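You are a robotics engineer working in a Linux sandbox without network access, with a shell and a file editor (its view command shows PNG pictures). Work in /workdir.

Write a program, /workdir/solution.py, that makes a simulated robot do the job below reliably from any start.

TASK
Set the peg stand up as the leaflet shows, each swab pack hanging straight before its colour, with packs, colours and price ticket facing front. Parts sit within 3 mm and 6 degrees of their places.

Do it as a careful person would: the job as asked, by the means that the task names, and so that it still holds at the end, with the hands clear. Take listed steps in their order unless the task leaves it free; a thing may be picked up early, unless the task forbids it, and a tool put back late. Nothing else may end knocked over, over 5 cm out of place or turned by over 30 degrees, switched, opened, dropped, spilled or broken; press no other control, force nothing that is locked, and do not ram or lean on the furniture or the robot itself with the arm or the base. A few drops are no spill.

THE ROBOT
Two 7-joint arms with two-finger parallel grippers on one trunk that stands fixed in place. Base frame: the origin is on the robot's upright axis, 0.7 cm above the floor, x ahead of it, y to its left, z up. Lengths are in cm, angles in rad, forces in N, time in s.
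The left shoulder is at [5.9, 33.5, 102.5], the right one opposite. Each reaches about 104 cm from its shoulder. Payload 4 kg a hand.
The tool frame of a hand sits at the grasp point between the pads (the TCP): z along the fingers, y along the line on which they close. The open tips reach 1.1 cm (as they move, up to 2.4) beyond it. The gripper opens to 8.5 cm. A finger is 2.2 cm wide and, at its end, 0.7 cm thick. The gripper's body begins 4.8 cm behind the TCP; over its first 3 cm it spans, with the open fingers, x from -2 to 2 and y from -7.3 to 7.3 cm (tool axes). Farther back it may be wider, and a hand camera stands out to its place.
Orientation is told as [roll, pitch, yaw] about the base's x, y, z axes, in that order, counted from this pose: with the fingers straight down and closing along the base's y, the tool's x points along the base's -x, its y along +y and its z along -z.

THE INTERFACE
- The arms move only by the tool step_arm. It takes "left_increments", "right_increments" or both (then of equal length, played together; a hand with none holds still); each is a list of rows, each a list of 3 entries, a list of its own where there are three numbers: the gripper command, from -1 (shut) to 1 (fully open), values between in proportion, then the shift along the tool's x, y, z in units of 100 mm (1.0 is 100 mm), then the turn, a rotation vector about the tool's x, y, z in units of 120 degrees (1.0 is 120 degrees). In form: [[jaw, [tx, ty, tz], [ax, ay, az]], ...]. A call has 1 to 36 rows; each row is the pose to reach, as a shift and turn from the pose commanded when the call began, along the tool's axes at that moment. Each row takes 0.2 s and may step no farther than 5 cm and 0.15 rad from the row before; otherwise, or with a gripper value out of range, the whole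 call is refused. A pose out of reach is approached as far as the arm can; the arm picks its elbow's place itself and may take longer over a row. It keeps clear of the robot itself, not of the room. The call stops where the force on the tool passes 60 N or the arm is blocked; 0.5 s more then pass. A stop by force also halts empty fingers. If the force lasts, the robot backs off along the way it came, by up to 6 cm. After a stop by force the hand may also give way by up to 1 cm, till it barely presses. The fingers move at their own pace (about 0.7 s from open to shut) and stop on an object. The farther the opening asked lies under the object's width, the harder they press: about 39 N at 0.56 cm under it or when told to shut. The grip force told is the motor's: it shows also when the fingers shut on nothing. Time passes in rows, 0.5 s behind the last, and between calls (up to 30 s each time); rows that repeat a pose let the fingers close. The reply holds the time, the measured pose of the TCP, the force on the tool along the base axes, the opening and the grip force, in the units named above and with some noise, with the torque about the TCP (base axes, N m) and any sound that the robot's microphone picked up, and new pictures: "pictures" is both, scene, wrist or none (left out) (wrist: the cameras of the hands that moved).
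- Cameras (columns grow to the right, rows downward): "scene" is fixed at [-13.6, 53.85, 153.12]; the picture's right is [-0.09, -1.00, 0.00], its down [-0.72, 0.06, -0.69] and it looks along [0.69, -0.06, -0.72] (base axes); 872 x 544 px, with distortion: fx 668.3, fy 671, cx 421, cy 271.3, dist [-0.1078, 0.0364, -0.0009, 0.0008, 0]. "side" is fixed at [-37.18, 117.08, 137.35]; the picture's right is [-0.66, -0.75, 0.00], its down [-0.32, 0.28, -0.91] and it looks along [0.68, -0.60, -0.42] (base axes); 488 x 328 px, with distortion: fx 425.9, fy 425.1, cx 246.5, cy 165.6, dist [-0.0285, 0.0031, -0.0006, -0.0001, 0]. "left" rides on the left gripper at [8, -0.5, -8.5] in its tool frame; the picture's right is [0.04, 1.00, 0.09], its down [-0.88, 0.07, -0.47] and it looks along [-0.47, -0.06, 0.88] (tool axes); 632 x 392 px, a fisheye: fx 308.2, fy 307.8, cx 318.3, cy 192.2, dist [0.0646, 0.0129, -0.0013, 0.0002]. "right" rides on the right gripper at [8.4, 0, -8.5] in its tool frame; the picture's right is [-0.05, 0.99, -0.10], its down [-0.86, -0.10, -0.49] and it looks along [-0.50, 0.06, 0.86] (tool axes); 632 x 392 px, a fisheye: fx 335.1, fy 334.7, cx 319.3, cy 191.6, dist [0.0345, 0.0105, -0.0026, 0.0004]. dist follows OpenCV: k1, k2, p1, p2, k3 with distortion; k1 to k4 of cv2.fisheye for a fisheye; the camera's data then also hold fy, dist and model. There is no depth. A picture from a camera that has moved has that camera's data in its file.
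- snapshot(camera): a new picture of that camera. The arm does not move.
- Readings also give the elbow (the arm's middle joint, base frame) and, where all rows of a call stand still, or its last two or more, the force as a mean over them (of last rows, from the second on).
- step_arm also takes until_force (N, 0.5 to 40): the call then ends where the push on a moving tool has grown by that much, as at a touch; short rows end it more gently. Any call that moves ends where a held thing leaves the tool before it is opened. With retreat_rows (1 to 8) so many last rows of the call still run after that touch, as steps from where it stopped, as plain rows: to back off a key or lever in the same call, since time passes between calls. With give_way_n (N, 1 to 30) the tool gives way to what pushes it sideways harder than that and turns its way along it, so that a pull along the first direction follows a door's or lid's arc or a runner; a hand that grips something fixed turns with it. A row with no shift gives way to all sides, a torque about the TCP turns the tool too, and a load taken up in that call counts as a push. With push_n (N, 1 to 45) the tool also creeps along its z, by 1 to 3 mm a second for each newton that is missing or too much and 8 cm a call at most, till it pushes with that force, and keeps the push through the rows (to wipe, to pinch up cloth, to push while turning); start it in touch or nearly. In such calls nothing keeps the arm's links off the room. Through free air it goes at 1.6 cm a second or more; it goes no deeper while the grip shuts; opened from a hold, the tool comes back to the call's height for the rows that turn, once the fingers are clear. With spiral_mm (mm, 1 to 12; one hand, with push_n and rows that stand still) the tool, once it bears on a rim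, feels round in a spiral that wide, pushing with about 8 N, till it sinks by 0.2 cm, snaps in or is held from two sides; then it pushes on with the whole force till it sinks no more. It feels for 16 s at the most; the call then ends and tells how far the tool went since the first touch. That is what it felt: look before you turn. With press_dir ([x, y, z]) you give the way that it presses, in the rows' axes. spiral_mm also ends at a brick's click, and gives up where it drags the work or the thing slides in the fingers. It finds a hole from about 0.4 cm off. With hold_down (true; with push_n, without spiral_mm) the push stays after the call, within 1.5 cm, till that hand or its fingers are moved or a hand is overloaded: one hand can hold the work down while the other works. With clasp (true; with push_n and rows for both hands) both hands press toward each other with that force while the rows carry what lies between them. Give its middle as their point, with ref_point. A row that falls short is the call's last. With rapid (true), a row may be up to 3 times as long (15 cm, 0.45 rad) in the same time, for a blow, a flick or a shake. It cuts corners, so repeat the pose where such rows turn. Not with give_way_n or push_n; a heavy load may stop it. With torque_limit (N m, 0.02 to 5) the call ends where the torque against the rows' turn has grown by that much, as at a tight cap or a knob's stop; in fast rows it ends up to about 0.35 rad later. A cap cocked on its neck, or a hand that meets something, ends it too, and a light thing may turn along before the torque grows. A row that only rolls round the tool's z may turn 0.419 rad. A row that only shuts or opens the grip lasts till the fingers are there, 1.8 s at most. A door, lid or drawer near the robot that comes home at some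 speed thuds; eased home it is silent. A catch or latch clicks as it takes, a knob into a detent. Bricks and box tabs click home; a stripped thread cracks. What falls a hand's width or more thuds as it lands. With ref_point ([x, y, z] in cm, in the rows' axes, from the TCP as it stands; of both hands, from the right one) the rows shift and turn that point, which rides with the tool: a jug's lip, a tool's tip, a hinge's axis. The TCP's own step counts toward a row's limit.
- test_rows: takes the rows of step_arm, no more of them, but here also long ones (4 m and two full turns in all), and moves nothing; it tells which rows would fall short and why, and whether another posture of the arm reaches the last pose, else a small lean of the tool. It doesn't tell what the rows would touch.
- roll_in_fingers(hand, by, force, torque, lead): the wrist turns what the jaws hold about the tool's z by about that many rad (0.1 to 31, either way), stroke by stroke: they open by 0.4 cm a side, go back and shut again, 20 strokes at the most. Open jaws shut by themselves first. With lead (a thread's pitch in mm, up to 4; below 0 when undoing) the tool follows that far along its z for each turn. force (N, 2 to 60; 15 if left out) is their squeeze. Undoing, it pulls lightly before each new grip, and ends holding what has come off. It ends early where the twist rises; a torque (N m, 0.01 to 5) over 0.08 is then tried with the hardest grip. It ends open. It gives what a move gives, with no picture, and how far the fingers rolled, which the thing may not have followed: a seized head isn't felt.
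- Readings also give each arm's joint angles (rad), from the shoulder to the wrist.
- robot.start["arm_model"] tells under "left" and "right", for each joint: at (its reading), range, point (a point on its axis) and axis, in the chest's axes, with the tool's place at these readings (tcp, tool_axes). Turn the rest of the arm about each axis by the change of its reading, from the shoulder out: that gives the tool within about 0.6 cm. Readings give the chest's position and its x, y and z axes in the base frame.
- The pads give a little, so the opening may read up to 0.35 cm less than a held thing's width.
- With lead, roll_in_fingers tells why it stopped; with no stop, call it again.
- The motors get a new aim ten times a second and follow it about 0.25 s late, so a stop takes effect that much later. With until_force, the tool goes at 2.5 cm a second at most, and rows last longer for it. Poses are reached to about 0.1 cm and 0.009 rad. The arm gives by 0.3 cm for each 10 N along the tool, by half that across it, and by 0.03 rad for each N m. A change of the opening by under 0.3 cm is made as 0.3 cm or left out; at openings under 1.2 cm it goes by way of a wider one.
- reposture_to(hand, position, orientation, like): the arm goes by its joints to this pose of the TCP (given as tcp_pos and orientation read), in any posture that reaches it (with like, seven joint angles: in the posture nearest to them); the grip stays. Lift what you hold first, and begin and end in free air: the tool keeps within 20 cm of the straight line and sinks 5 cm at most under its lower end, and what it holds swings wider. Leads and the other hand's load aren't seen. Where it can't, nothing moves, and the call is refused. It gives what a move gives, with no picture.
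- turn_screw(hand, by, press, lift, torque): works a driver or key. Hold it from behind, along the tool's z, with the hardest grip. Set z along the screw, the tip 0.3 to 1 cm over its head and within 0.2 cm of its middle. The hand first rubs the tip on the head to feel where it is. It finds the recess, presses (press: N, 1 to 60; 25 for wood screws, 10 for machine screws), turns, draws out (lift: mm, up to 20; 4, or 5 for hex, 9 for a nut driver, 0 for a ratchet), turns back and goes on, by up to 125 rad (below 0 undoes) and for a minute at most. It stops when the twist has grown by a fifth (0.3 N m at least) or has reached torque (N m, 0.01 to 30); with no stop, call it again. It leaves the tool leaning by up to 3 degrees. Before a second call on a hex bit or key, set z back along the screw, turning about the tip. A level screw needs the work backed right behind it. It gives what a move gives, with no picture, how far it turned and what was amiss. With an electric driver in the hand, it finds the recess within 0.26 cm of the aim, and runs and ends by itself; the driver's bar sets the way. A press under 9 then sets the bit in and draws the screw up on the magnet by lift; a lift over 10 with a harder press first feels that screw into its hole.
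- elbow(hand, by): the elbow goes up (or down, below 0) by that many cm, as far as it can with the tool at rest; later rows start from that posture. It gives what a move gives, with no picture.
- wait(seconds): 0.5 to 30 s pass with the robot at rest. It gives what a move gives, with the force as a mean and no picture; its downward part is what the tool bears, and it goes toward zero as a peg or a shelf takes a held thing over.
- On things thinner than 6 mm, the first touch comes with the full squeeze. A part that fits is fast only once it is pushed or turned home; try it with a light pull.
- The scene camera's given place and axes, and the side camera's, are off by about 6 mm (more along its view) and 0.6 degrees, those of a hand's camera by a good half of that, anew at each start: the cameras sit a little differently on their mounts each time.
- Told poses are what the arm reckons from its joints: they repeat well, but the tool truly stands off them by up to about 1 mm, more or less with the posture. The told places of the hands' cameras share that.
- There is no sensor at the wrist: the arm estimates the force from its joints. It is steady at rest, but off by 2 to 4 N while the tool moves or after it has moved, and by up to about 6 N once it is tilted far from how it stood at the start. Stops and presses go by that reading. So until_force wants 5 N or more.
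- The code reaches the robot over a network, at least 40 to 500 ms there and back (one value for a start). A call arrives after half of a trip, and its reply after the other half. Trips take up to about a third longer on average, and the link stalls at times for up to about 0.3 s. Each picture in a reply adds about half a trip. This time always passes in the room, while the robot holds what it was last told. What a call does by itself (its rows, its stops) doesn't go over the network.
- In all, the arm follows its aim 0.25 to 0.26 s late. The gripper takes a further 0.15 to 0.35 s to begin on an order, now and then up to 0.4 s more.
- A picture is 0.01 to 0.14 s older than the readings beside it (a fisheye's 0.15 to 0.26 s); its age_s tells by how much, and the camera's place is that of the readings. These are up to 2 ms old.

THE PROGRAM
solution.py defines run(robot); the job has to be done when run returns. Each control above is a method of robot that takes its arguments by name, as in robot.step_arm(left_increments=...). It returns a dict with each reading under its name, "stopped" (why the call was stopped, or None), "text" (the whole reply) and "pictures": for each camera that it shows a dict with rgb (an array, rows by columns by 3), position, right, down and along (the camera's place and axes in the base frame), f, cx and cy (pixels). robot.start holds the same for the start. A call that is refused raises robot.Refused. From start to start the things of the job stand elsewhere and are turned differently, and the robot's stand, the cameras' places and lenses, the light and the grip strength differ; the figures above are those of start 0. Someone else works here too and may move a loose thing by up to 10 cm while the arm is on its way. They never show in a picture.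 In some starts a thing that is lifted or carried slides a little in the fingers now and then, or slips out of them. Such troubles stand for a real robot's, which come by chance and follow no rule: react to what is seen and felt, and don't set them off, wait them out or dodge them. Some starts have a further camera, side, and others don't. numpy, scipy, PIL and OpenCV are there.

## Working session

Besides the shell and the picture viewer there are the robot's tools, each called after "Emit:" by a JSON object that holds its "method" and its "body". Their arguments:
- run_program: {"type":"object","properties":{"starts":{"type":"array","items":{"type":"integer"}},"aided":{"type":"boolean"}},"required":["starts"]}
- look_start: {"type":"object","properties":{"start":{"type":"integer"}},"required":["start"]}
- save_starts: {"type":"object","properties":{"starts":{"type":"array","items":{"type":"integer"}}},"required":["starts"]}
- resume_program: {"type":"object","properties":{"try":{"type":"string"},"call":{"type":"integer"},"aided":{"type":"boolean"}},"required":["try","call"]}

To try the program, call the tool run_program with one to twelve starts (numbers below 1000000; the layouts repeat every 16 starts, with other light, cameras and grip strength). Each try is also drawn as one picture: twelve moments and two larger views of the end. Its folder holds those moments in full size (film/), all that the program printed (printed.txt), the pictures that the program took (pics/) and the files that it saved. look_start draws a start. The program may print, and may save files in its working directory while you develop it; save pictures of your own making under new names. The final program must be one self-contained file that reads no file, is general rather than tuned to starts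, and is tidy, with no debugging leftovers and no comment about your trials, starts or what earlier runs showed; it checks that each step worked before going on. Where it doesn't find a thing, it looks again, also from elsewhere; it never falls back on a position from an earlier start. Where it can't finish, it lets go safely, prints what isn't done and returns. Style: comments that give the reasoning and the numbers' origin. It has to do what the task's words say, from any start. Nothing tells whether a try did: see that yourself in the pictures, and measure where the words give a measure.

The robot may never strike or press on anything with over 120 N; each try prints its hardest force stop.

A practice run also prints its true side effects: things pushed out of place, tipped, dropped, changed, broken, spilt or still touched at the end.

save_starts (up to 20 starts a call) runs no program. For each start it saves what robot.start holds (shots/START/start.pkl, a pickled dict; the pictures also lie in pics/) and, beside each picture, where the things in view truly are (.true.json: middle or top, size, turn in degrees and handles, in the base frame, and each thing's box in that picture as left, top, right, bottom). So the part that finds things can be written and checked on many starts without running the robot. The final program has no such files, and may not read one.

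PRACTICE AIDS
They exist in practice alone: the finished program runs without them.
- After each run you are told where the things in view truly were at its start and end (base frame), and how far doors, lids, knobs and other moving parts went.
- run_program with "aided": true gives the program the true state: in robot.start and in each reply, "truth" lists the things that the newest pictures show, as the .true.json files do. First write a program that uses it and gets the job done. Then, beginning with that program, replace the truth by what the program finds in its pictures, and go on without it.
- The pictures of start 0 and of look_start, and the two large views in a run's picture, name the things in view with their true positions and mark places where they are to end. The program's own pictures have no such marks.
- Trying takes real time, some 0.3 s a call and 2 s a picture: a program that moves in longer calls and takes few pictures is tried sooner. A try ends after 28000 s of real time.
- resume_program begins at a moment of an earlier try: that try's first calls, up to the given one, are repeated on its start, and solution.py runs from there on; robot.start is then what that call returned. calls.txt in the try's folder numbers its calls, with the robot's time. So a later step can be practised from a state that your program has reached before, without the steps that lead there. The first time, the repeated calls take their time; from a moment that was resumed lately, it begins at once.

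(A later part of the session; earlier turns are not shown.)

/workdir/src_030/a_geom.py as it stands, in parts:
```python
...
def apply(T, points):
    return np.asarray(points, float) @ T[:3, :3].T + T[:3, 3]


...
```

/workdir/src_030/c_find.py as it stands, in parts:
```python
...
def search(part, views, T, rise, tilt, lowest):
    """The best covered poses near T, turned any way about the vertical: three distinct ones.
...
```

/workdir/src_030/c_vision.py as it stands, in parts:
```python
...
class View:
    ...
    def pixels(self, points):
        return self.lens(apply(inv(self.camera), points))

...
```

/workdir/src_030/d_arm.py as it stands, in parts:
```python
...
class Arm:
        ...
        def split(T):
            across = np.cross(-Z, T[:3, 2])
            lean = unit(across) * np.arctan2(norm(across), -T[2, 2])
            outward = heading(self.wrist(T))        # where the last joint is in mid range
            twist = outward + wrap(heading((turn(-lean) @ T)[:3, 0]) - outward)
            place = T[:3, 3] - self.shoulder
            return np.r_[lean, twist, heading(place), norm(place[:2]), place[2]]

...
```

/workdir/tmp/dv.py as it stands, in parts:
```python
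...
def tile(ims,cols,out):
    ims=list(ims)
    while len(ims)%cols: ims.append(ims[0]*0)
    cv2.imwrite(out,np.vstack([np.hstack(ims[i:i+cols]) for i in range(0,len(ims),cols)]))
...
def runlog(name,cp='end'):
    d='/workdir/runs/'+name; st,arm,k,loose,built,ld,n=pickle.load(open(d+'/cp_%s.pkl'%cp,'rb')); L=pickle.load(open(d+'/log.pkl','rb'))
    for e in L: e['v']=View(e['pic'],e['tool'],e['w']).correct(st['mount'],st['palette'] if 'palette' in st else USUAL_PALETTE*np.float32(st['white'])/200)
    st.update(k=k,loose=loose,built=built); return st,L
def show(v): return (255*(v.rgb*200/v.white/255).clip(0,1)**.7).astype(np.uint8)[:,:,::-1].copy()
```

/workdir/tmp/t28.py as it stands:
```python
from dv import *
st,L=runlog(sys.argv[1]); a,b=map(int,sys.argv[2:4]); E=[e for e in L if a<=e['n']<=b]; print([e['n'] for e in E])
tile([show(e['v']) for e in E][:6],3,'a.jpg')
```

```bash
cd /workdir && ls runs | tail -14; grep -n "ticket" runs/031_*295*/dbg.txt | head -30
```

```text
030_start34
030_start98
031_start295
031_start296
031_start297
031_start298
031_start299
031_start300
031_start301
031_start302
031_start303
031_start304
031_start305
031_start308
5:[14 24s] #3 found ticket m0.08 [-23.99   4.95   3.38] [118.8   2.   -1.2] 0.434 [0.08, 0.08, 0.07] ERR [0.02 1.43 0.55] yaw -43/136.0 tilt 119/0
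136:[237 401s] #61 found ticket m0.12 [-23.93   3.68   4.43] [147.6  -0.    0. ] 0.497 [0.12, 0.11, 0.11] ERR [0.06 0.83 0.84] yaw -44/136.0 tilt 148/0
185:[300 498s] ===== ticket 0
186:[307 510s] #88 found ticket m0.65 [-23.9    1.83  -0.01] [-0.2  0.  -0. ] 0.876 [0.65, 0.64, 0.57] ERR [ 0.09  0.02 -0.05] yaw -44/136.0 tilt 0/0
190:[311 523s] #89 hover ticket m1.00 [-23.9    1.77  -0.01] [-0.2  0.   0.1] 0.954 [0.769] 2.0 [-0.044 -0.045 -0.002] ERR [ 0.09 -0.05 -0.05] yaw -44/136.0 tilt 0/0
192:[315 529s] #90 load ticket m0.83 [-24.01   1.58   2.91] [-0.5 -0.2  0.2] [-0.04  0.07  0.01] [ 0.   0.3 -0. ] 0 0.27 ERR [-0.03 -0.09 -0.13] yaw -43/137.0 tilt 1/0
197:[322 538s] #92 load ticket m0.89 [ 0.62 -4.82  3.91] [ 0.3 -6.8 -0. ] [ 0.08  0.07 -0.02] [-0.  -0.7  0. ] 0 0.27 ERR [ 0.07 -0.1  -0.14] yaw -44/136.0 tilt 7/8
205:[328 547s] #94 load ticket m0.89 [-0.09 -4.73  1.14] [-0.3  0.1  0.2] [ 0.07  0.06 -0.03] [-0.2 -0.5  0.1] 0 0.27 ERR [ 0.01  0.01 -0.09] yaw -43/137.0 tilt 0/1
208:[337 566s] #96 review ticket m1.00 [-0.23 -4.71  1.24] [0.1 2.1 0.3] 0.646 [0.574] [-0.19 -0.03 -0.01] [0.1 2.1 0.4] ERR [-0.06  0.   -0.  ] yaw -43/136.0 tilt 2/0
```

```bash
cd /workdir/tmp && python t28.py 031_start295 300 340
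```

```text
[300, 303, 305, 307, 311, 315, 317, 319, 322, 328, 329, 334, 337]
```

View /workdir/tmp/a.jpg

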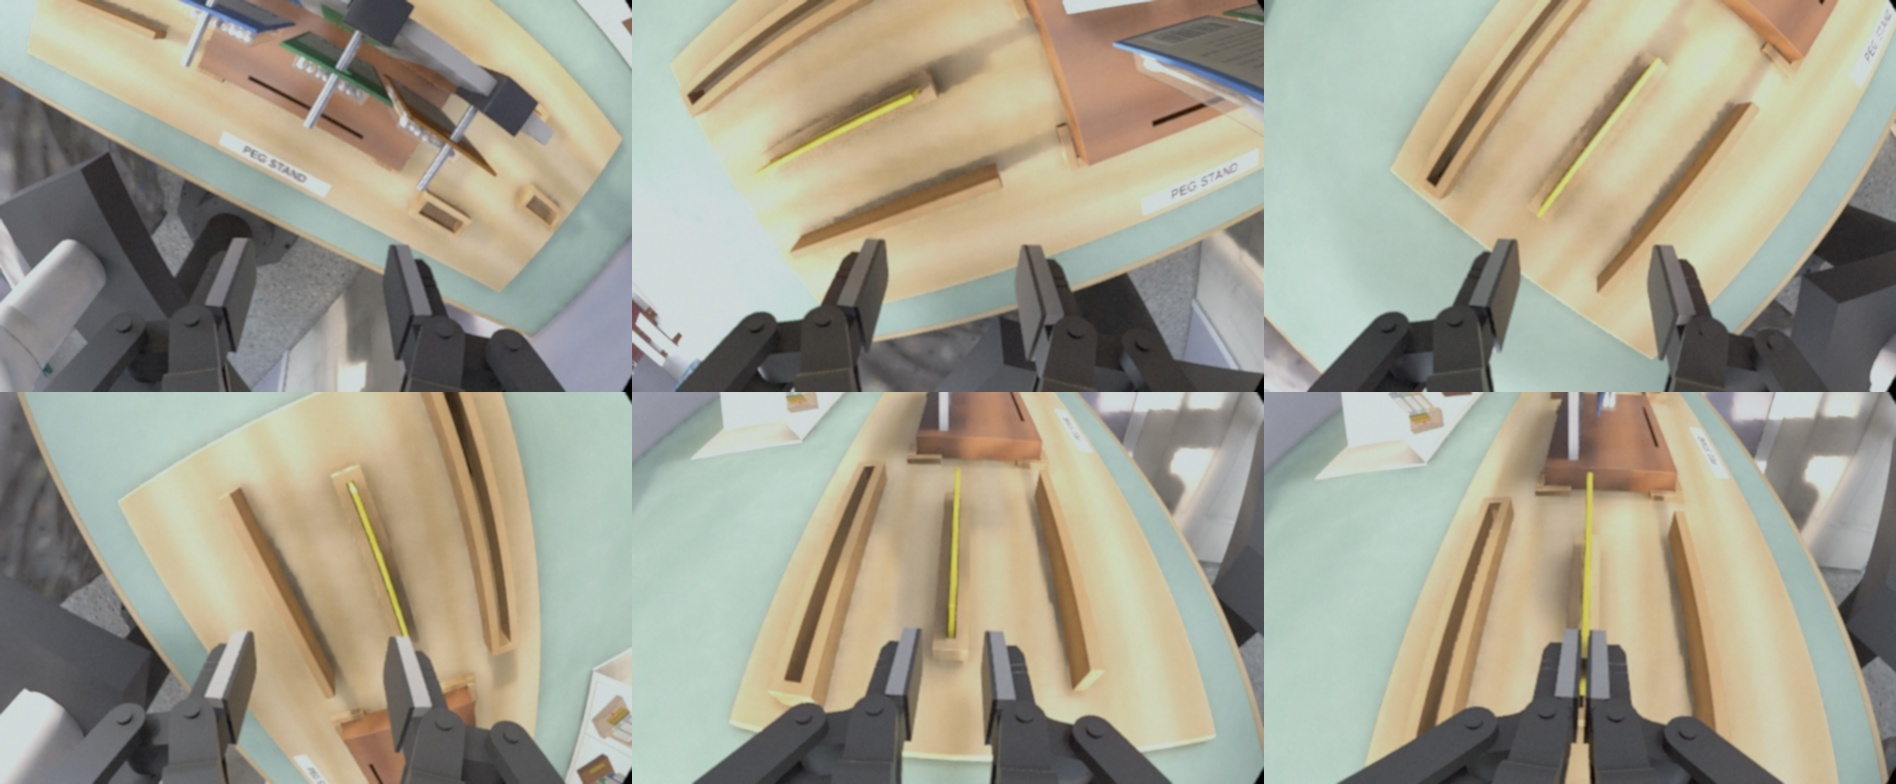

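```bash
cd /workdir/tmp && cat > t50.py <<'E'
from dv import *
ims=[]
for run in sys.argv[1:]:
    st,L=runlog(run); E=[e for e in L if 'review' in e['tag']]
    B=st['board']; k=st['k']; c=apply(B,np.array([0,-4.8,3.5])*k)
    import re
    ns=[int(m.group(1)) for m in re.finditer(r'\[(\d+) \d+s\] #\d+ review ticket',open('/workdir/runs/%s/dbg.txt'%run).read())]
    E=[e for e in E if e['n']<=ns[-1]][-2:]
    for e in E:
        v=e['v']; p=v.pixels(c[None])[0]; s=2
        A=np.array([[s,0,250-s*p[0]],[0,s,170-s*p[1]]]); ims.append(cv2.warpAffine(show(v),A,(500,340),flags=cv2.INTER_CUBIC))
tile(ims,4,'a.jpg')
E
python t50.py 031_start295 031_start300 031_start296 031_start301; grep -n "ticket\|TROUB\|>>" ../runs/031_start300/dbg.txt | sed -n '/===== ticket/,$p' | cut -c1-220 | head -70
```

```text
195:[290 517s] ===== ticket 0
196:[297 528s] #91 found ticket m0.58 [-23.75   1.87  -0.03] [   0.    -0.2 -180. ] 0.903 [0.58, 0.58, 0.58] ERR [ 0.06  0.07 -0.04] yaw 130/130.0 tilt 0/0
200:[301 539s] #92 hover ticket m1.00 [-23.75   1.9   -0.03] [   0.    -0.2 -180. ] 0.881 [0.748] 2.0 [ 0.028  0.02  -0.   ] ERR [ 0.06  0.11 -0.04] yaw 130/130.0 tilt 0/0
202:[305 545s] #93 load ticket m0.63 [-23.96   2.06   2.74] [  3.1  -0.4 179.6] [-0.09 -0.02 -0.08] [-0.  -1.9 -0.1] 0 0.44 ERR [-0.07  0.11  2.13] yaw 130/130.0 tilt 2/6
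205:[311 565s]    >> stopped in row 12 (left hand): the held thing left the tool; the commanded pose is now the measured one []
207:[313 565s] #95 load ticket m0.00 [-0.54 -4.67  4.04] [0.3 7.3 0.1] [-0.12  0.    0.09] [0. 0. 0.] 0 0.0 ERR [-0.47  3.55  5.81] yaw -50/-50.0 tilt 7/90
208:[313 565s] TROUBLE ticket it is not in the fingers as it was taken
209:[315 568s] ===== ticket 1
212:[322 592s] #97 review ticket m1.00 [-0.04 -4.5   1.24] [-0.  -0.   0.1] 0.0 [0.] [-0.  0.  0.] [-0.  0.  0.] ERR [-0.22  3.73  3.03] yaw -50/-50.0 tilt 0/90
214:[327 603s] #99 review ticket m1.00 [-0.02 -4.42  1.24] [-0. -0. -0.] 0.0 [0.] [0. 0. 0.] [-0. -0. -0.] ERR [-0.2   3.81  3.03] yaw -50/-50.0 tilt 0/90
215:[327 603s] TROUBLE ticket it is not seen at its place
216:[329 606s] ===== ticket 2
217:[336 615s] #100 found ticket m0.54 [ 0.18 -9.97  0.37] [-93.9  -1.1  -0.5] 0.936 [0.54, 0.53, 0.53] ERR [-0.    0.15  0.12] yaw -49/-50.0 tilt 94/90
222:[340 630s]    >> stopped in row 16 (left hand): the force on the to []
224:[348 642s] #101 found ticket m0.66 [  0.21 -13.31   0.17] [-89.6  -1.   -0.6] 0.865 [0.66, 0.66, 0.66] ERR [-0.03  0.01  0.07] yaw -50/-50.0 tilt 90/90
228:[352 654s] #102 hover ticket m1.00 [  0.28 -13.25   0.14] [-89.5  -1.   -0.5] 0.885 [0.726] 1.5 [ 0.085 -0.008 -0.03 ] ERR [0.03 0.07 0.04] yaw -50/-50.0 tilt 90/90
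229:[353 661s]    >> stopped in row 30 (left hand): the force on the to []
232:[357 666s] #103 load ticket m0.83 [  0.09 -13.16   2.89] [-89.6   0.4   0.9] [-0.06 -0.02  0.11] [ 0.  -1.9 -0. ] 0 3.8 ERR [-0.01  0.17 -0.01] yaw -49/-49.0 tilt 90/90
234:[360 672s] #104 load ticket m0.91 [16.15 -4.88 25.67] [-61.4  51.1 -61.8] [-0.1  -0.01  0.03] [ 0.   0.8 -0.1] 0 3.8 ERR [ 0.05  0.15 -0.06] yaw -125/-125.0 tilt 75/76
237:[371 701s]    >> stopped in row 12 (right hand): the held thing left the tool; the commanded pose is now the measured one ['heard: thud']
239:[374 714s] TROUBLE ticket the arm stopped in row 12 (right hand): the held thing left the tool; the commanded pose is now the measured one
240:[376 716s] ===== ticket 3
242:[412 772s] #105 found ticket m0.79 [12.06 15.47 -0.12] [ 78.3 -19.9 -14.9] 0.951 [0.79, 0.79, 0.79] ERR [0.01 0.1  0.08] yaw -72/108.0 tilt 80/100
243:[419 789s] #106 found ticket m0.74 [12.03 15.44 -0.3 ] [ 78.1 -19.6 -15. ] 0.932 [0.74, 0.74, 0.74] ERR [-0.01  0.07 -0.09] yaw -72/108.0 tilt 80/100
248:[423 804s]    >> stopped in row 17 (left hand): the force on the to []
250:[432 822s] #107 found ticket m0.76 [ 9.19 15.41 -0.27] [ 77.4 -19.  -14.4] 0.938 [0.76, 0.76, 0.76] ERR [ 0.08  0.06 -0.03] yaw -71/109.0 tilt 79/101
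254:[436 835s] #108 hover ticket m1.00 [ 9.19 15.37 -0.28] [ 77.3 -18.9 -14.3] 0.89 [0.699] 2.0 [-0.029 -0.029 -0.012] ERR [ 0.09  0.02 -0.04] yaw -71/109.0 tilt 79/101
255:[437 843s]    >> stopped in row 32 (left hand): the force on the to []
258:[441 848s] #109 load ticket m0.86 [ 9.15 15.52  2.69] [ 77.3 -19.  -14.2] [-0.06 -0.05 -0.32] [-0. -0. -0.] 0 3.8 ERR [-0.02  0.09  0.03] yaw -71/109.0 tilt 79/101
260:[444 853s] #110 load ticket m0.82 [17.68 -3.99 26.07] [ 84.2 -36.3 -35.6] [-0.    0.03 -0.  ] [ 0.   0.4 -0.1] 0 3.8 ERR [-0.01  0.06 -0.04] yaw -96/84.0 tilt 90/90
263:[458 881s] #111 hover ticket m1.00 [17.44 -4.24 25.44] [ 35.1  -2.6 -55. ] 0.948 [0.767] 2.0 [ 0.092 -0.12  -0.014] ERR [ 0.21 -0.   -0.09] yaw -103/77.0 tilt 34/146
265:[462 888s]    >> stopped in row 6 (right hand): the arm was blocked (upper arm on something outside); the commanded pose is now the measured one ['the right upper arm leant on something, up to 20 N', 'stops so far: 1
267:[463 897s]    >> None ['the right upper arm leant on something, up to 11 N', 'stops so far: 1']
268:[464 897s] #112 load ticket m0.87 [17.47 -4.22 25.4 ] [ 34.7  -2.6 -55.1] [-0.04 -0.05  0.16] [-0.1  0.1  0.1] 0 0.29 ERR [ 0.17  0.09 -0.13] yaw -103/77.0 tilt 33/147
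270:[465 903s]    >> None ['stops so far: 1']
272:[467 904s]    >> None ['stops so far: 1']
273:[469 908s]    >> stopped in row 17 (left hand): the force on the to ['stops so far: 1']
275:[470 909s]    >> None ['stops so far: 1']
276:[471 909s] #114 load ticket m0.95 [ 0.49 -4.61  3.87] [ 0.2 -7.2 -0.1] [0.04 0.01 0.04] [-0.1 -0.1  0.1] 0 0.29 ERR [-0.04  0.05 -0.16] yaw -50/130.0 tilt 7/172
279:[472 910s]    >> None ['stops so far: 1']
280:[473 912s]    >> None ['stops so far: 1']
282:[474 914s]    >> stopped in row 8 (left hand): the force on the too ['stops so far: 1']
284:[475 916s]    >> None ['stops so far: 1']
286:[476 918s]    >> stopped in row 7 (left hand): the force on the too ['stops so far: 1']
288:[477 918s] #116 load ticket m0.83 [ 0.07 -4.51  1.16] [ 0.1 -0.6  0.3] [-0.01  0.   -0.03] [-0.2  0.4  0.1] 0 0.29 ERR [-0.08  0.05 -0.06] yaw -50/130.0 tilt 1/179
290:[479 920s]    >> None ['stops so far: 1']
291:[480 920s]    >> None ['stops so far: 1']
292:[481 924s]    >> None ['stops so far: 1']
293:[482 927s]    >> None ['stops so far: 1']
294:[484 933s]    >> None ['stops so far: 1']
295:[485 936s]    >> None ['stops so far: 1']
297:[486 936s] #118 review ticket m1.00 [ 0.21 -4.56  1.22] [ 0.5 -0.9 -0.4] 0.886 [0.589] [ 0.03  0.01 -0.02] [ 0.5 -0.9 -0.5] ERR [ 0.06 -0.01  0.11] yaw -50/130.0 tilt 1/180
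300:[487 938s]    >> None ['stops so far: 1']
301:[488 944s]    >> None ['stops so far: 1']
302:[489 945s]    >> None ['stops so far: 1']
304:[491 947s]    >> None ['stops so far: 1']
305:[492 955s]    >> None ['stops so far: 1']
306:[493 957s]    >> None ['stops so far: 1']
307:[494 958s]    >> None ['stops so far: 1']
308:[495 960s]    >> None ['stops so far: 1']
309:[497 966s]    >> None ['stops so far: 1']
315:[499 972s]    >> None ['stops so far: 1']
316:[501 975s]    >> None ['stops so far: 1']
321:[503 979s]    >> None ['stops so far: 1']
322:[505 983s]    >> None ['stops so far: 1']
327:[507 986s]    >> None ['stops so far: 1']
328:[509 989s]    >> None ['stops so far: 1']
332:[511 990s]    >> None ['stops so far: 1']
```

View /workdir/tmp/a.jpg

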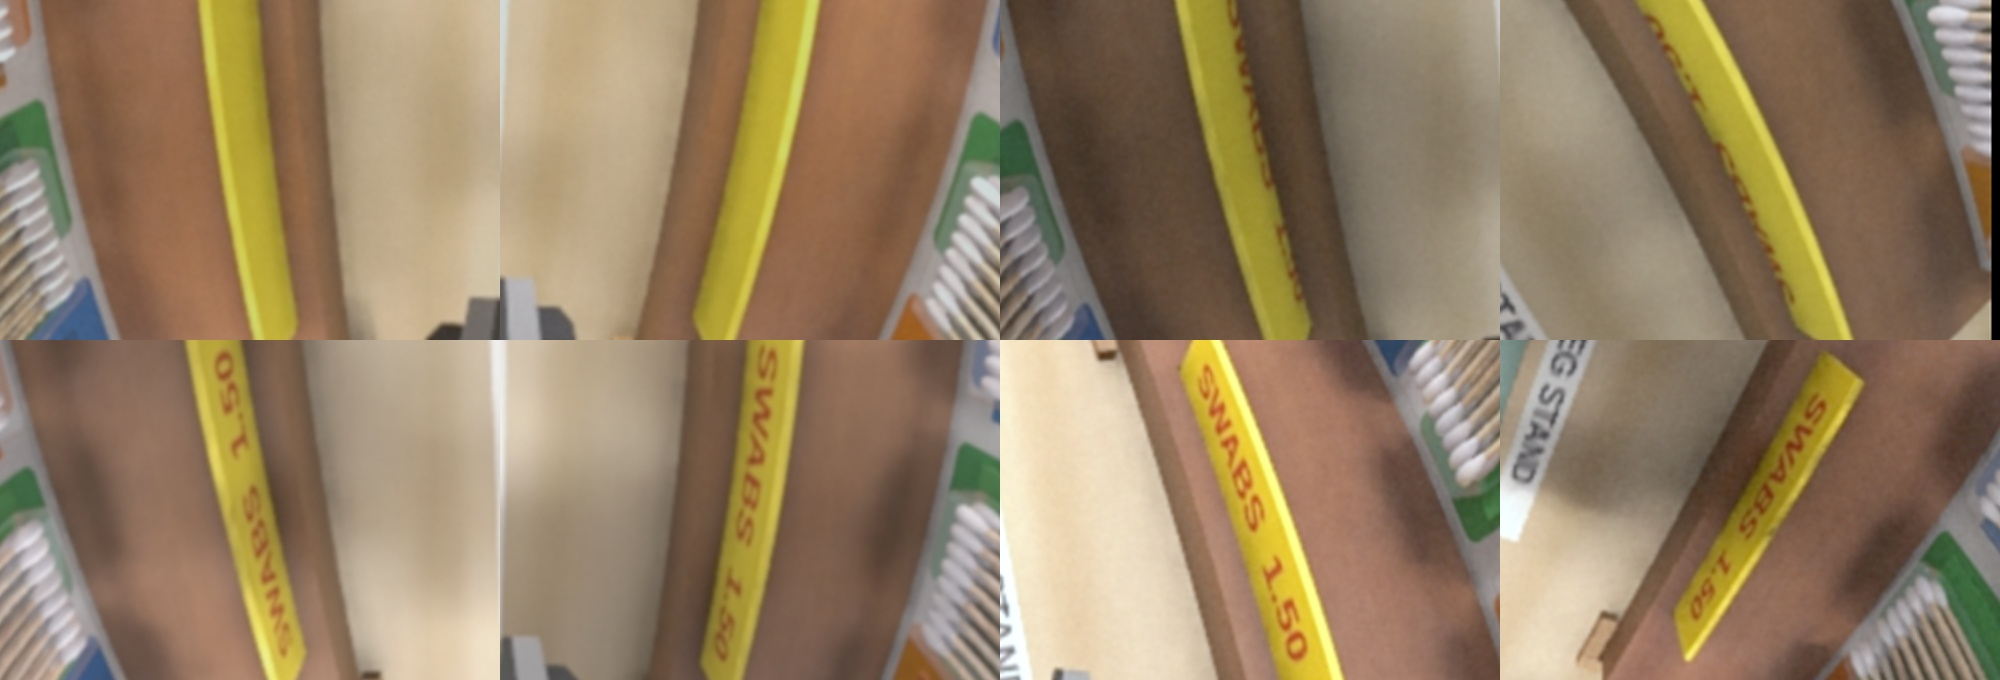

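```bash
cd /workdir && cat src/d_arm.py; ls runs/031_start300 runs/031_start300/film; sed -n 261,268p runs/031_start300/dbg.txt | cut -c1-260; sed -n 444,464p runs/031_start300/calls.txt | cut -c1-200
```

```text
# ---------------------------------------------------------------- the arm

FULL_OPENING = 8.5
FINGERS_DOWN = np.diag([-1.0, 1, -1])               # the tool's axes at orientation zero
ROW_STEP, ROW_ANGLE, MOST_ROWS = 3.5, 0.14, 36      # a row may go 5 cm and 0.15 rad
# A stop comes 0.25 s late, and what stands on the bench can't yield downward: so that way is slow.
ROW_SINK = 1.5


def tip_reach(opening):
    """How far the tips stand beyond the TCP: they swing on links, 1.1 cm open, 2.4 cm shut."""
    return np.sqrt(5.75 ** 2 - (opening / 2 - 0.55) ** 2) - 3.3


def finger_boxes(opening):
    """Both fingers in the tool frame, as pictures show them: tip, root and the link behind it."""
    y, z = opening / 2, tip_reach(opening)
    joint, knuckle = np.array([0, y + 1.3, z - 4.3]), np.array([0, 5.5 + 0.23 * y, z - 9.9])
    finger = (Boxes.spanning((-1.1, 1.1, y, y + 0.75, z - 0.7, z),
                             (-1.1, 1.1, y, y + 1.35, z - 4.0, z - 0.7),
                             (-1.4, 1.4, y - 0.3, y + 1.5, z - 6.5, z - 4.0))
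              + Boxes(frame((joint + knuckle) / 2, joint - knuckle, X),
                      (1.5, 0.85, norm(joint - knuckle) / 2 + 0.3)))
    return finger + finger.at(turn(np.pi * Z))


def hand_boxes(opening):
    """The fingers, the palm, the wrist, the plug and the housing on its sides, and the camera."""
    return finger_boxes(opening) + Boxes.spanning(
        (-2, 2, -4.3, 4.3, -10.3, -4.8), (-3.8, 3.8, -3.8, 3.8, -34, -10.3),
        (-5.4, -3, -1.7, 1.7, -12, -8.4), (3, 7.7, -4.6, 4.6, -16.5, -14.1),
        (5.5, 10.5, -2, 2, -12.3, -7.8))


class Arm:
    """An arm and its last readings."""

    def __init__(self, robot, side):
        self.robot, self.side, self.jaw = robot, side, 1.0
        # The right arm counts its rolling joints the other way; here both count as the left does.
        self.signs = np.resize((1 if side == "left" else -1, 1), 7)
        self.note(robot.start)
        model = robot.start["arm_model"][side]
        points = np.array(model["point"] + [model["tcp"]]) + robot.start["chest position"]
        self.shoulder = np.r_[points[0, :2], points[1, 2]]
        self.upper, self.fore, self.hand = (norm(points[i + 2] - points[i]) for i in (1, 3, 5))
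        self.limits = np.array(model["range"])

    def note(self, reply):
        spin = Rotation.from_euler("xyz", reply[self.side + "_orientation"]).as_matrix()
        self.tool = self.aim = pose(reply[self.side + "_tcp_pos"], spin @ FINGERS_DOWN)
        self.opening = reply[self.side + "_width"]
        self.force = np.array(reply[self.side + "_contact_force"])  #dev
        self.joints = self.signs * reply[self.side + "_joint angles"]
        self.stopped = reply["stopped"]

    # -- what the arm can reach

    def wrist(self, T):
        """The wrist's place, from the shoulder, with the tool at T."""
        return T[:3, 3] - self.hand * T[:3, 2] - self.shoulder

    def posture(self, T, like=None):
        """The handiest joint angles for T and their strain; None and infinity if out of reach.

        The arm is taken as ball joint, hinge, ball joint (true to about 1 cm), with turns about
        z and y by turns. The third joint is free, so its values are tried one by one.
        """
        w = self.wrist(T)
        bend = (w @ w - self.upper ** 2 - self.fore ** 2) / (2 * self.upper * self.fore)
        if abs(bend) > 0.98:
            return None, np.inf
        q3 = np.linspace(-1.5, 1.5, 31)
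        q4 = np.full_like(q3, np.arccos(bend))
        out, aside = self.fore * np.sin(q4) * (np.cos(q3), np.sin(q3))
        ahead = np.sqrt(np.maximum(w[0] ** 2 + w[1] ** 2 - aside ** 2, 0))
        q2 = np.arctan2(ahead, w[2]) - np.arctan2(out, self.upper + self.fore * bend)
        q1 = np.arctan2(aside, ahead) - heading(w)
        forearm = (Rotation.from_euler("ZY", np.c_[-q1, q2])
                   * Rotation.from_euler("ZY", np.c_[q3, q4]))
        M = forearm.inv().as_matrix() @ T[:3, :3]
        q5, q7 = np.arctan2(M[:, 1, 2], M[:, 0, 2]), np.arctan2(-M[:, 2, 1], M[:, 2, 0])
        q6 = np.arccos(M[:, 2, 2].clip(-1, 1))
        q = np.r_[np.c_[q1, q2, q3, q4, q5, q6, q7],
                  np.c_[q1, q2, q3, q4, wrap(q5 + np.pi), -q6, wrap(q7 + np.pi)]]
        strain = np.where(np.tile(ahead, 2) > 3, self.strain(q), np.inf)
        best = np.argmin(strain if like is None else strain + 2 * ((q - like) ** 2).sum(1))
        return (q[best], strain[best]) if np.isfinite(strain[best]) else (None, np.inf)

    def strain(self, q):
        """Low with the elbow up, the forearm unrolled and every joint far from its ends."""
        spare = np.minimum(q - self.limits[:, 0], self.limits[:, 1] - q)
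        near_end = (np.maximum(0.5 - spare, 0) ** 2).sum(-1)
        strain = q[..., 2] ** 2 + 0.5 * q[..., 4] ** 2 + 0.08 * q[..., 6] ** 2 + 12 * near_end
        return np.where(spare.min(-1) > 0.03, strain, np.inf)

    def within_reach(self, T):
        """T, shifted level as far as needed for an elbow that is neither straight nor folded."""
        w = self.wrist(T)
        least, most = (np.sqrt(max(d ** 2 - w[2] ** 2, 15 ** 2))
                       for d in (26.5, self.upper + self.fore - 2))
        out = norm(w[:2])
        return pose(level(heading(w)) * (np.clip(out, least, most) - out)) @ T

    # -- moving

    def play(self, poses, **options):
        """Run through the poses, one a row; False if something stopped the arm.

        Rows count from the pose last commanded, the aim. It is known as long as the arm got there.
        """
        for first in range(0, len(poses), MOST_ROWS):
            goals = poses[first:first + MOST_ROWS]
            rows = [[self.jaw, (S[:3, 3] / 10).tolist(), (rotvec(S) / np.radians(120)).tolist()]
                    for S in inv(self.aim) @ goals]
            self.note(self.robot.step_arm(**{self.side + "_increments": rows}, **options))
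            if self.stopped:
                return False
            if self.is_at(goals[-1]):
                self.aim = goals[-1]
        return True

    def line(self, *goals, step=ROW_STEP, angle=ROW_ANGLE, **options):
        """Go straight from goal to goal."""
        legs = zip((self.aim,) + goals, goals)
        return self.play([T for A, B in legs for T in between(A, B, step, angle, ROW_SINK)], **options)

    def follow(self, *goals):
        """The same where nothing should be in the way."""
        if not self.line(*goals):
            raise Failed(f"the arm {self.stopped}")

    def is_at(self, T):
        return norm(T[:3, 3] - self.tool[:3, 3]) < 0.8 and norm(rotvec(inv(T) @ self.tool)) < 0.05

    def grip(self, opening):
        self.jaw = float(np.clip(2 * opening / FULL_OPENING - 1, -1, 1))
        self.play([self.aim] * 2)

    def swing(self, A, B):
        """Poses from A to B round the shoulder, turning the way that the last joint allows."""
        def split(T):
            across = np.cross(-Z, T[:3, 2])
            lean = unit(across) * np.arctan2(norm(across), -T[2, 2])
            outward = heading(self.wrist(T))        # where the last joint is in mid range
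            twist = outward + wrap(heading((turn(-lean) @ T)[:3, 0]) - outward)
            place = T[:3, 3] - self.shoulder
            return np.r_[lean, twist, heading(place), norm(place[:2]), place[2]]

        a, b = split(A), split(B)
        d = b - a
        length = norm([d[4] * max(a[5], b[5]), d[5], d[6]])
        n = int(max(length / ROW_STEP, (norm(d[:3]) + abs(d[3])) / ROW_ANGLE)) + 1
        return [self.within_reach(pose(self.shoulder + v[5] * level(v[4]) + v[6] * Z) @ turn(v[:3])
                                  @ frame((0, 0, 0), -Z, level(v[3])))
                for v in np.linspace(a, b, n + 1)[1:-1]] + [B]

    def reposture(self, T, joints):
        """Go to T by the joints, ending near these angles; nothing moves if that is refused."""
        spin = Rotation.from_matrix(T[:3, :3] @ FINGERS_DOWN).as_euler("xyz")
        log("reposture", self.joints, joints, self.is_at(T))  #dev
        with contextlib.suppress(self.robot.Refused):
            self.note(self.robot.reposture_to(hand=self.side, position=T[:3, 3].tolist(),
                                              orientation=spin.tolist(), like=(self.signs * joints).tolist()))


runs/031_start300:
calls.txt
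cp_board.pkl
cp_end.pkl
cp_s1.pkl
cp_s2.pkl
cp_s3.pkl
cp_s4.pkl
cp_s5.pkl
cp_s6.pkl
cp_s7.pkl
cp_s8.pkl
crops.pkl
dbg.txt
film
film.png
log.pkl
pics
printed.txt
solution.py

runs/031_start300/film:
00_0s.png
01_50s.png
02_73s.png
03_116s.png
04_182s.png
05_234s.png
06_332s.png
07_411s.png
08_568s.png
09_781s.png
10_866s.png
11_991s.png
[445 855s] reposture [-0.55   0.122 -0.037  1.672  0.002  1.342 -2.623] [-0.284  0.832 -0.1    2.175 -0.988 -1.545 -1.414] False
[450 870s] helper 0.29 0.285 [ 0.  -2.7  1.6]
[458 881s] #111 hover ticket m1.00 [17.44 -4.24 25.44] [ 35.1  -2.6 -55. ] 0.948 [0.767] 2.0 [ 0.092 -0.12  -0.014] ERR [ 0.21 -0.   -0.09] yaw -103/77.0 tilt 34/146
[460 885s] gripped 0.29 0.285 [-1.4 -0.8 -3.3]
[462 888s]    >> stopped in row 6 (right hand): the arm was blocked (upper arm on something outside); the commanded pose is now the measured one ['the right upper arm leant on something, up to 20 N', 'stops so far: 1']
[462 888s] reposture [-0.117  0.895  0.295  2.068 -0.93  -1.274 -0.513] [-0.553  0.122 -0.04   1.672  0.003  1.342 -2.627] False
[463 897s]    >> None ['the right upper arm leant on something, up to 11 N', 'stops so far: 1']
[464 897s] #112 load ticket m0.87 [17.47 -4.22 25.4 ] [ 34.7  -2.6 -55.1] [-0.04 -0.05  0.16] [-0.1  0.1  0.1] 0 0.29 ERR [ 0.17  0.09 -0.13] yaw -103/77.0 tilt 33/147
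444 853.5 s snapshot
445 855.0 s step_arm
446 864.2 s reposture_to
447 865.8 s step_arm
448 868.4 s step_arm
449 868.5 s snapshot
450 870.1 s step_arm
451 871.5 s step_arm
452 872.5 s step_arm
453 873.5 s step_arm
454 876.3 s step_arm
455 878.5 s step_arm
456 880.2 s step_arm
457 881.4 s step_arm
458 881.5 s snapshot
459 883.6 s step_arm
460 885.2 s step_arm
461 886.6 s step_arm
462 888.4 s step_arm
463 897.3 s reposture_to
464 897.4 s snapshot
```

```bash
cd /workdir && for s in 302; do grep -n "ticket\|TROUB\|>>" runs/031_start$s/dbg.txt | grep -v "force on the to\|None \['stops" | sed -n '/===== ticket/,$p' | cut -c1-200 | head -60; done
```

```text
194:[298 579s] ===== ticket 0
195:[305 594s] #93 found ticket m0.66 [-23.88   1.9    0.04] [   0.    -0.1 -179.9] 0.94 [0.66, 0.66, 0.66] ERR [0.01 0.06 0.04] yaw 138/138.0 tilt 0/0
199:[309 606s] #94 hover ticket m1.00 [-23.89   1.91   0.04] [   0.    -0.1 -179.9] 0.95 [0.747] 2.0 [-0.001  0.005 -0.005] ERR [0.01 0.06 0.03] yaw 138/138.0 tilt 0/0
201:[313 612s] #95 load ticket m0.90 [-23.89   1.95   3.03] [  -1.2    0.3 -179.8] [-0.04 -0.02 -0.02] [ 0.1 -0.6 -0. ] 0 0.29 ERR [0.1  0.03 0.03] yaw 138/138.0 tilt 1/0
203:[315 627s]    >> stopped in row 30 (left hand): the held thing left the tool; the commanded pose is now the measured one ['heard: thud']
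204:[315 627s] TROUBLE ticket the arm stopped in row 30 (left hand): the held thing left the tool; the commanded pose is now the measured one
205:[317 630s] ===== ticket 1
206:[323 640s] #96 found ticket m0.79 [ 0.23 -9.89  0.22] [-92.1  -0.3   1.1] 0.958 [0.79, 0.79, 0.79] ERR [-0.04 -0.06  0.03] yaw -41/-41.0 tilt 92/90
213:[336 679s] #97 found ticket m0.72 [  1.88 -12.9    0.26] [-89.8  -0.7   0.8] 0.892 [0.72, 0.72, 0.72] ERR [ 0.   -0.08  0.15] yaw -41/-41.0 tilt 90/90
217:[340 692s] #98 hover ticket m1.00 [  1.91 -12.89   0.23] [-89.8  -0.7   0.8] 0.919 [0.726] 2.0 [ 0.022 -0.013 -0.028] ERR [ 0.03 -0.07  0.12] yaw -41/-41.0 tilt 90/90
221:[345 705s] #99 load ticket m0.82 [  1.67 -12.9    2.75] [-89.9   0.2   1.6] [-0.09 -0.01  0.2 ] [-0.  -1.2  0.3] 0 3.85 ERR [-0.13 -0.01 -0.16] yaw -41/-42.0 tilt 90/90
223:[346 714s]    >> stopped in row 24 (left hand): the held thing left the tool; the commanded pose is now the measured one ['heard: thud']
224:[346 714s] TROUBLE ticket the arm stopped in row 24 (left hand): the held thing left the tool; the commanded pose is now the measured one
225:[348 716s] ===== ticket 2
226:[354 726s] #100 found ticket m0.75 [17.97 -3.99  0.19] [ 30.  112.5 107.9] 0.925 [0.75, 0.75, 0.75] ERR [-0.07 -0.02 -0.  ] yaw 108/108.0 tilt 92/90
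230:[357 732s] #101 hover ticket m1.00 [17.94 -3.97  0.18] [ 30.  112.5 107.9] 0.945 [0.763] 2.0 [-0.009  0.029 -0.014] ERR [-0.1  -0.01 -0.02] yaw 108/108.0 tilt 92/90
234:[361 743s]    >> stopped in row 3 (left hand): the held thing left the tool; the commanded pose is now the measured one []
235:[361 743s] TROUBLE ticket it did not lift freely
236:[363 746s] ===== ticket 3
237:[369 755s] #102 found ticket m0.77 [17.99 -4.38  0.2 ] [ 26.3 112.4 110.5] 0.929 [0.77, 0.77, 0.77] ERR [-0.04 -0.02  0.06] yaw 110/111.0 tilt 91/90
241:[373 768s] #103 hover ticket m1.00 [17.95 -4.34  0.2 ] [ 26.5 112.4 110.5] 0.934 [0.764] 2.0 [-0.002  0.058 -0.001] ERR [-0.08  0.02  0.06] yaw 110/111.0 tilt 91/90
245:[378 781s] #104 load ticket m0.94 [18.01 -4.35  2.66] [ 28.6 112.8 111.6] [0.15 0.06 0.15] [-0.  -1.8 -0.1] 0 3.82 ERR [-0.02  0.01 -0.09] yaw 110/110.0 tilt 91/90
248:[379 790s]    >> stopped in row 24 (left hand): the held thing left the tool; the commanded pose is now the measured one ['heard: thud']
249:[379 790s] TROUBLE ticket the arm stopped in row 24 (left hand): the held thing left the tool; the commanded pose is now the measured one
250:[381 792s] ===== ticket 4
251:[387 802s] #105 found ticket m0.58 [23.22 -0.39  1.58] [-85.9  32.6 -32.6] 0.822 [0.58, 0.58, 0.58] ERR [-0.07 -0.04 -0.15] yaw -84/-84.0 tilt 90/90
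252:[393 811s] #106 found ticket m0.75 [23.24 -0.39  1.74] [-85.8  32.4 -32.8] 0.932 [0.75, 0.75, 0.75] ERR [-0.05 -0.04  0.02] yaw -84/-84.0 tilt 90/90
256:[396 820s] #107 hover ticket m1.00 [23.22 -0.36  1.71] [-85.8  32.4 -32.8] 0.926 [0.767] 2.0 [ 0.002  0.04  -0.031] ERR [-0.08 -0.   -0.01] yaw -84/-84.0 tilt 90/90
259:[401 833s] #108 load ticket m0.90 [23.26 -0.37  4.67] [-85.9  32.3 -32.5] [ 0.04 -0.02 -0.38] [-0.  -0.1 -0.3] 0 3.85 ERR [-0.04 -0.01 -0.05] yaw -83/-83.0 tilt 90/90
262:[402 837s]    >> stopped in row 5 (left hand): the held thing left the tool; the commanded pose is now the measured one []
263:[402 837s] TROUBLE ticket the arm stopped in row 5 (left hand): the held thing left the tool; the commanded pose is now the measured one
282:[430 892s] ===== ticket 0
283:[437 904s] #118 found ticket m0.80 [24.2  -0.3   1.68] [-89.5  21.5 -20.8] 0.961 [0.8, 0.8, 0.8] ERR [-0.01 -0.   -0.08] yaw -69/-69.0 tilt 91/90
287:[440 912s] #119 hover ticket m1.00 [24.18 -0.3   1.68] [-89.5  21.5 -20.7] 0.944 [0.756] 2.0 [-0.012  0.019 -0.002] ERR [-0.03  0.   -0.08] yaw -69/-69.0 tilt 91/90
290:[445 924s] #120 load ticket m0.93 [24.21 -0.29  4.64] [-89.3  21.3 -20.5] [ 0.04 -0.01 -0.5 ] [ 0.  -0.1 -0.1] 0 3.82 ERR [-0.02  0.02 -0.11] yaw -69/-69.0 tilt 91/90
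293:[448 937s] #121 load ticket m0.92 [20.24 -3.61 26.73] [ -2.8  68.5 -93.7] [0.01 0.02 0.07] [ 0.   0.3 -0. ] 0 3.82 ERR [ 0.09  0.02 -0.03] yaw -163/-162.0 tilt 60/59
296:[463 977s] #122 hover ticket m1.00 [19.04 -3.74 26.94] [ 44.1  25.4 -73.7] 0.895 [0.677] 2.0 [-0.037  0.083 -0.051] ERR [0.02 0.08 0.03] yaw -112/-112.0 tilt 47/47
299:[469 995s] #123 load ticket m0.83 [18.94 -3.74 26.9 ] [ 44.1  25.7 -73.5] [-0.02  0.06  0.  ] [-0.1 -0.3  0.1] 0 0.29 ERR [-0.    0.   -0.02] yaw -112/-112.0 tilt 47/47
304:[476 1009s] #125 load ticket m0.93 [ 0.51 -4.6   3.91] [-0.4 -6.7 -0.1] [-0.02 -0.01 -0.02] [ 0.  -0.4  0. ] 0 0.29 ERR [ 0.02  0.08 -0.01] yaw -42/-42.0 tilt 7/7
312:[482 1018s] #127 load ticket m0.98 [-0.02 -4.58  1.11] [-0.5  0.4 -0.1] [ 0.01 -0.05 -0.03] [ 0.1 -0.4 -0. ] 0 0.29 ERR [ 0.02  0.08 -0.09] yaw -42/-42.0 tilt 1/0
315:[490 1034s] #129 review ticket m1.00 [-0.08 -4.67  1.19] [-0.2  0.7  0.1] 0.95 [0.572] [-0.01 -0.03 -0.05] [-0.2  0.7  0.3] ERR [ 0.03 -0.1  -0.01] yaw -42/-42.0 tilt 1/0
```

```bash
cd /workdir/tmp && cat > t51.py <<'E'
import glob,re,collections,sys
S=collections.defaultdict(list)
for f in sorted(glob.glob('/workdir/runs/0[123]*/dbg.txt')):
    cur=None; name=None
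    for l in open(f):
        m=re.search(r'===== (.*) \d',l)
        if m: name=m.group(1).split()[-1]
        m=re.search(r'\] gripped ([\d.]+) ([\d.]+)',l)
        if m:
            w=float(m.group(2)); cur=[f.split('/')[-2][1:].replace('_start','/'),l.split()[0][1:],float(m.group(1))-w,'ok']; S[name,round(w)].append(cur)
        if 'left hand): the held thing left' in l and cur: cur[3]='DROP'
        if 'DROPPED' in l: cur=None
for k,v in S.items():
    d=[x for x in v if x[3]=='DROP']; print(k,len(v),len(d),[x[0]+':'+x[1] for x in d][:40])
print([(x[0],round(x[2],2),x[3]) for x in S['ticket',4]])
E
python t51.py; cd ..; grep -l "leant" runs/0*/dbg.txt | wc -l;  grep -h "leant" runs/0[23]*/dbg.txt | cut -c1-200; grep -l "leant" runs/0[23]*/dbg.txt
```

```text
(None, 1) 7 0 []
(None, 2) 2 0 []
('panel', 1) 70 1 ['23/3:43']
('hook', 2) 188 12 ['13/0:68', '13/5:132', '20/12:75', '20/12:179', '21/13:76', '21/13:158', '21/8:75', '25/96:107', '30/206:133', '30/206:184', '30/206:238', '30/25:144']
('pack', 4) 176 3 ['15/3:262', '27/34:216', '30/213:187']
('ticket', 0) 50 8 ['17/10:169', '21/15:419', '21/15:464', '25/102:313', '31/300:303', '31/301:288', '31/301:334', '31/302:311']
('pack', 5) 9 0 []
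('ticket', 4) 25 5 ['20/11:451', '31/302:343', '31/302:360', '31/302:376', '31/302:399']
('panel', 4) 8 1 ['23/3:66']
('hook', 0) 2 0 []
[('20/11', -0.22, 'ok'), ('20/11', -0.26, 'ok'), ('20/11', -0.26, 'ok'), ('20/11', -0.18, 'DROP'), ('20/11', -0.06, 'ok'), ('20/12', 0.0, 'ok'), ('21/15', -0.06, 'ok'), ('21/15', -0.06, 'ok'), ('25/102', -0.55, 'ok'), ('25/102', -0.55, 'ok'), ('25/102', -0.52, 'ok'), ('25/102', -0.52, 'ok'), ('25/102', -0.52, 'ok'), ('25/102', -0.59, 'ok'), ('25/102', -0.55, 'ok'), ('25/102', -0.59, 'ok'), ('25/102', -0.59, 'ok'), ('31/300', -0.01, 'ok'), ('31/300', -0.01, 'ok'), ('31/301', 0.02, 'ok'), ('31/302', 0.02, 'DROP'), ('31/302', -0.23, 'DROP'), ('31/302', 0.02, 'DROP'), ('31/302', 0.02, 'DROP'), ('31/302', -0.01, 'ok')]
2
[312 516s]    >> stopped in row 4 (right hand): the arm was blocked; the commanded pose is now the measured one ['the right upper arm leant on something, up to 16 N', 'stops so far: 1']
[313 526s]    >> None ['the right upper arm leant on something, up to 5 N', 'stops so far: 1']
[437 729s]    >> stopped in row 6 (right hand): the arm was blocked (upper arm on something outside); the commanded pose is now the measured one ['the right upper arm leant on something, up to 56 N', 
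[462 888s]    >> stopped in row 6 (right hand): the arm was blocked (upper arm on something outside); the commanded pose is now the measured one ['the right upper arm leant on something, up to 20 N', 
[463 897s]    >> None ['the right upper arm leant on something, up to 11 N', 'stops so far: 1']
runs/020_start12/dbg.txt
runs/031_start300/dbg.txt
```

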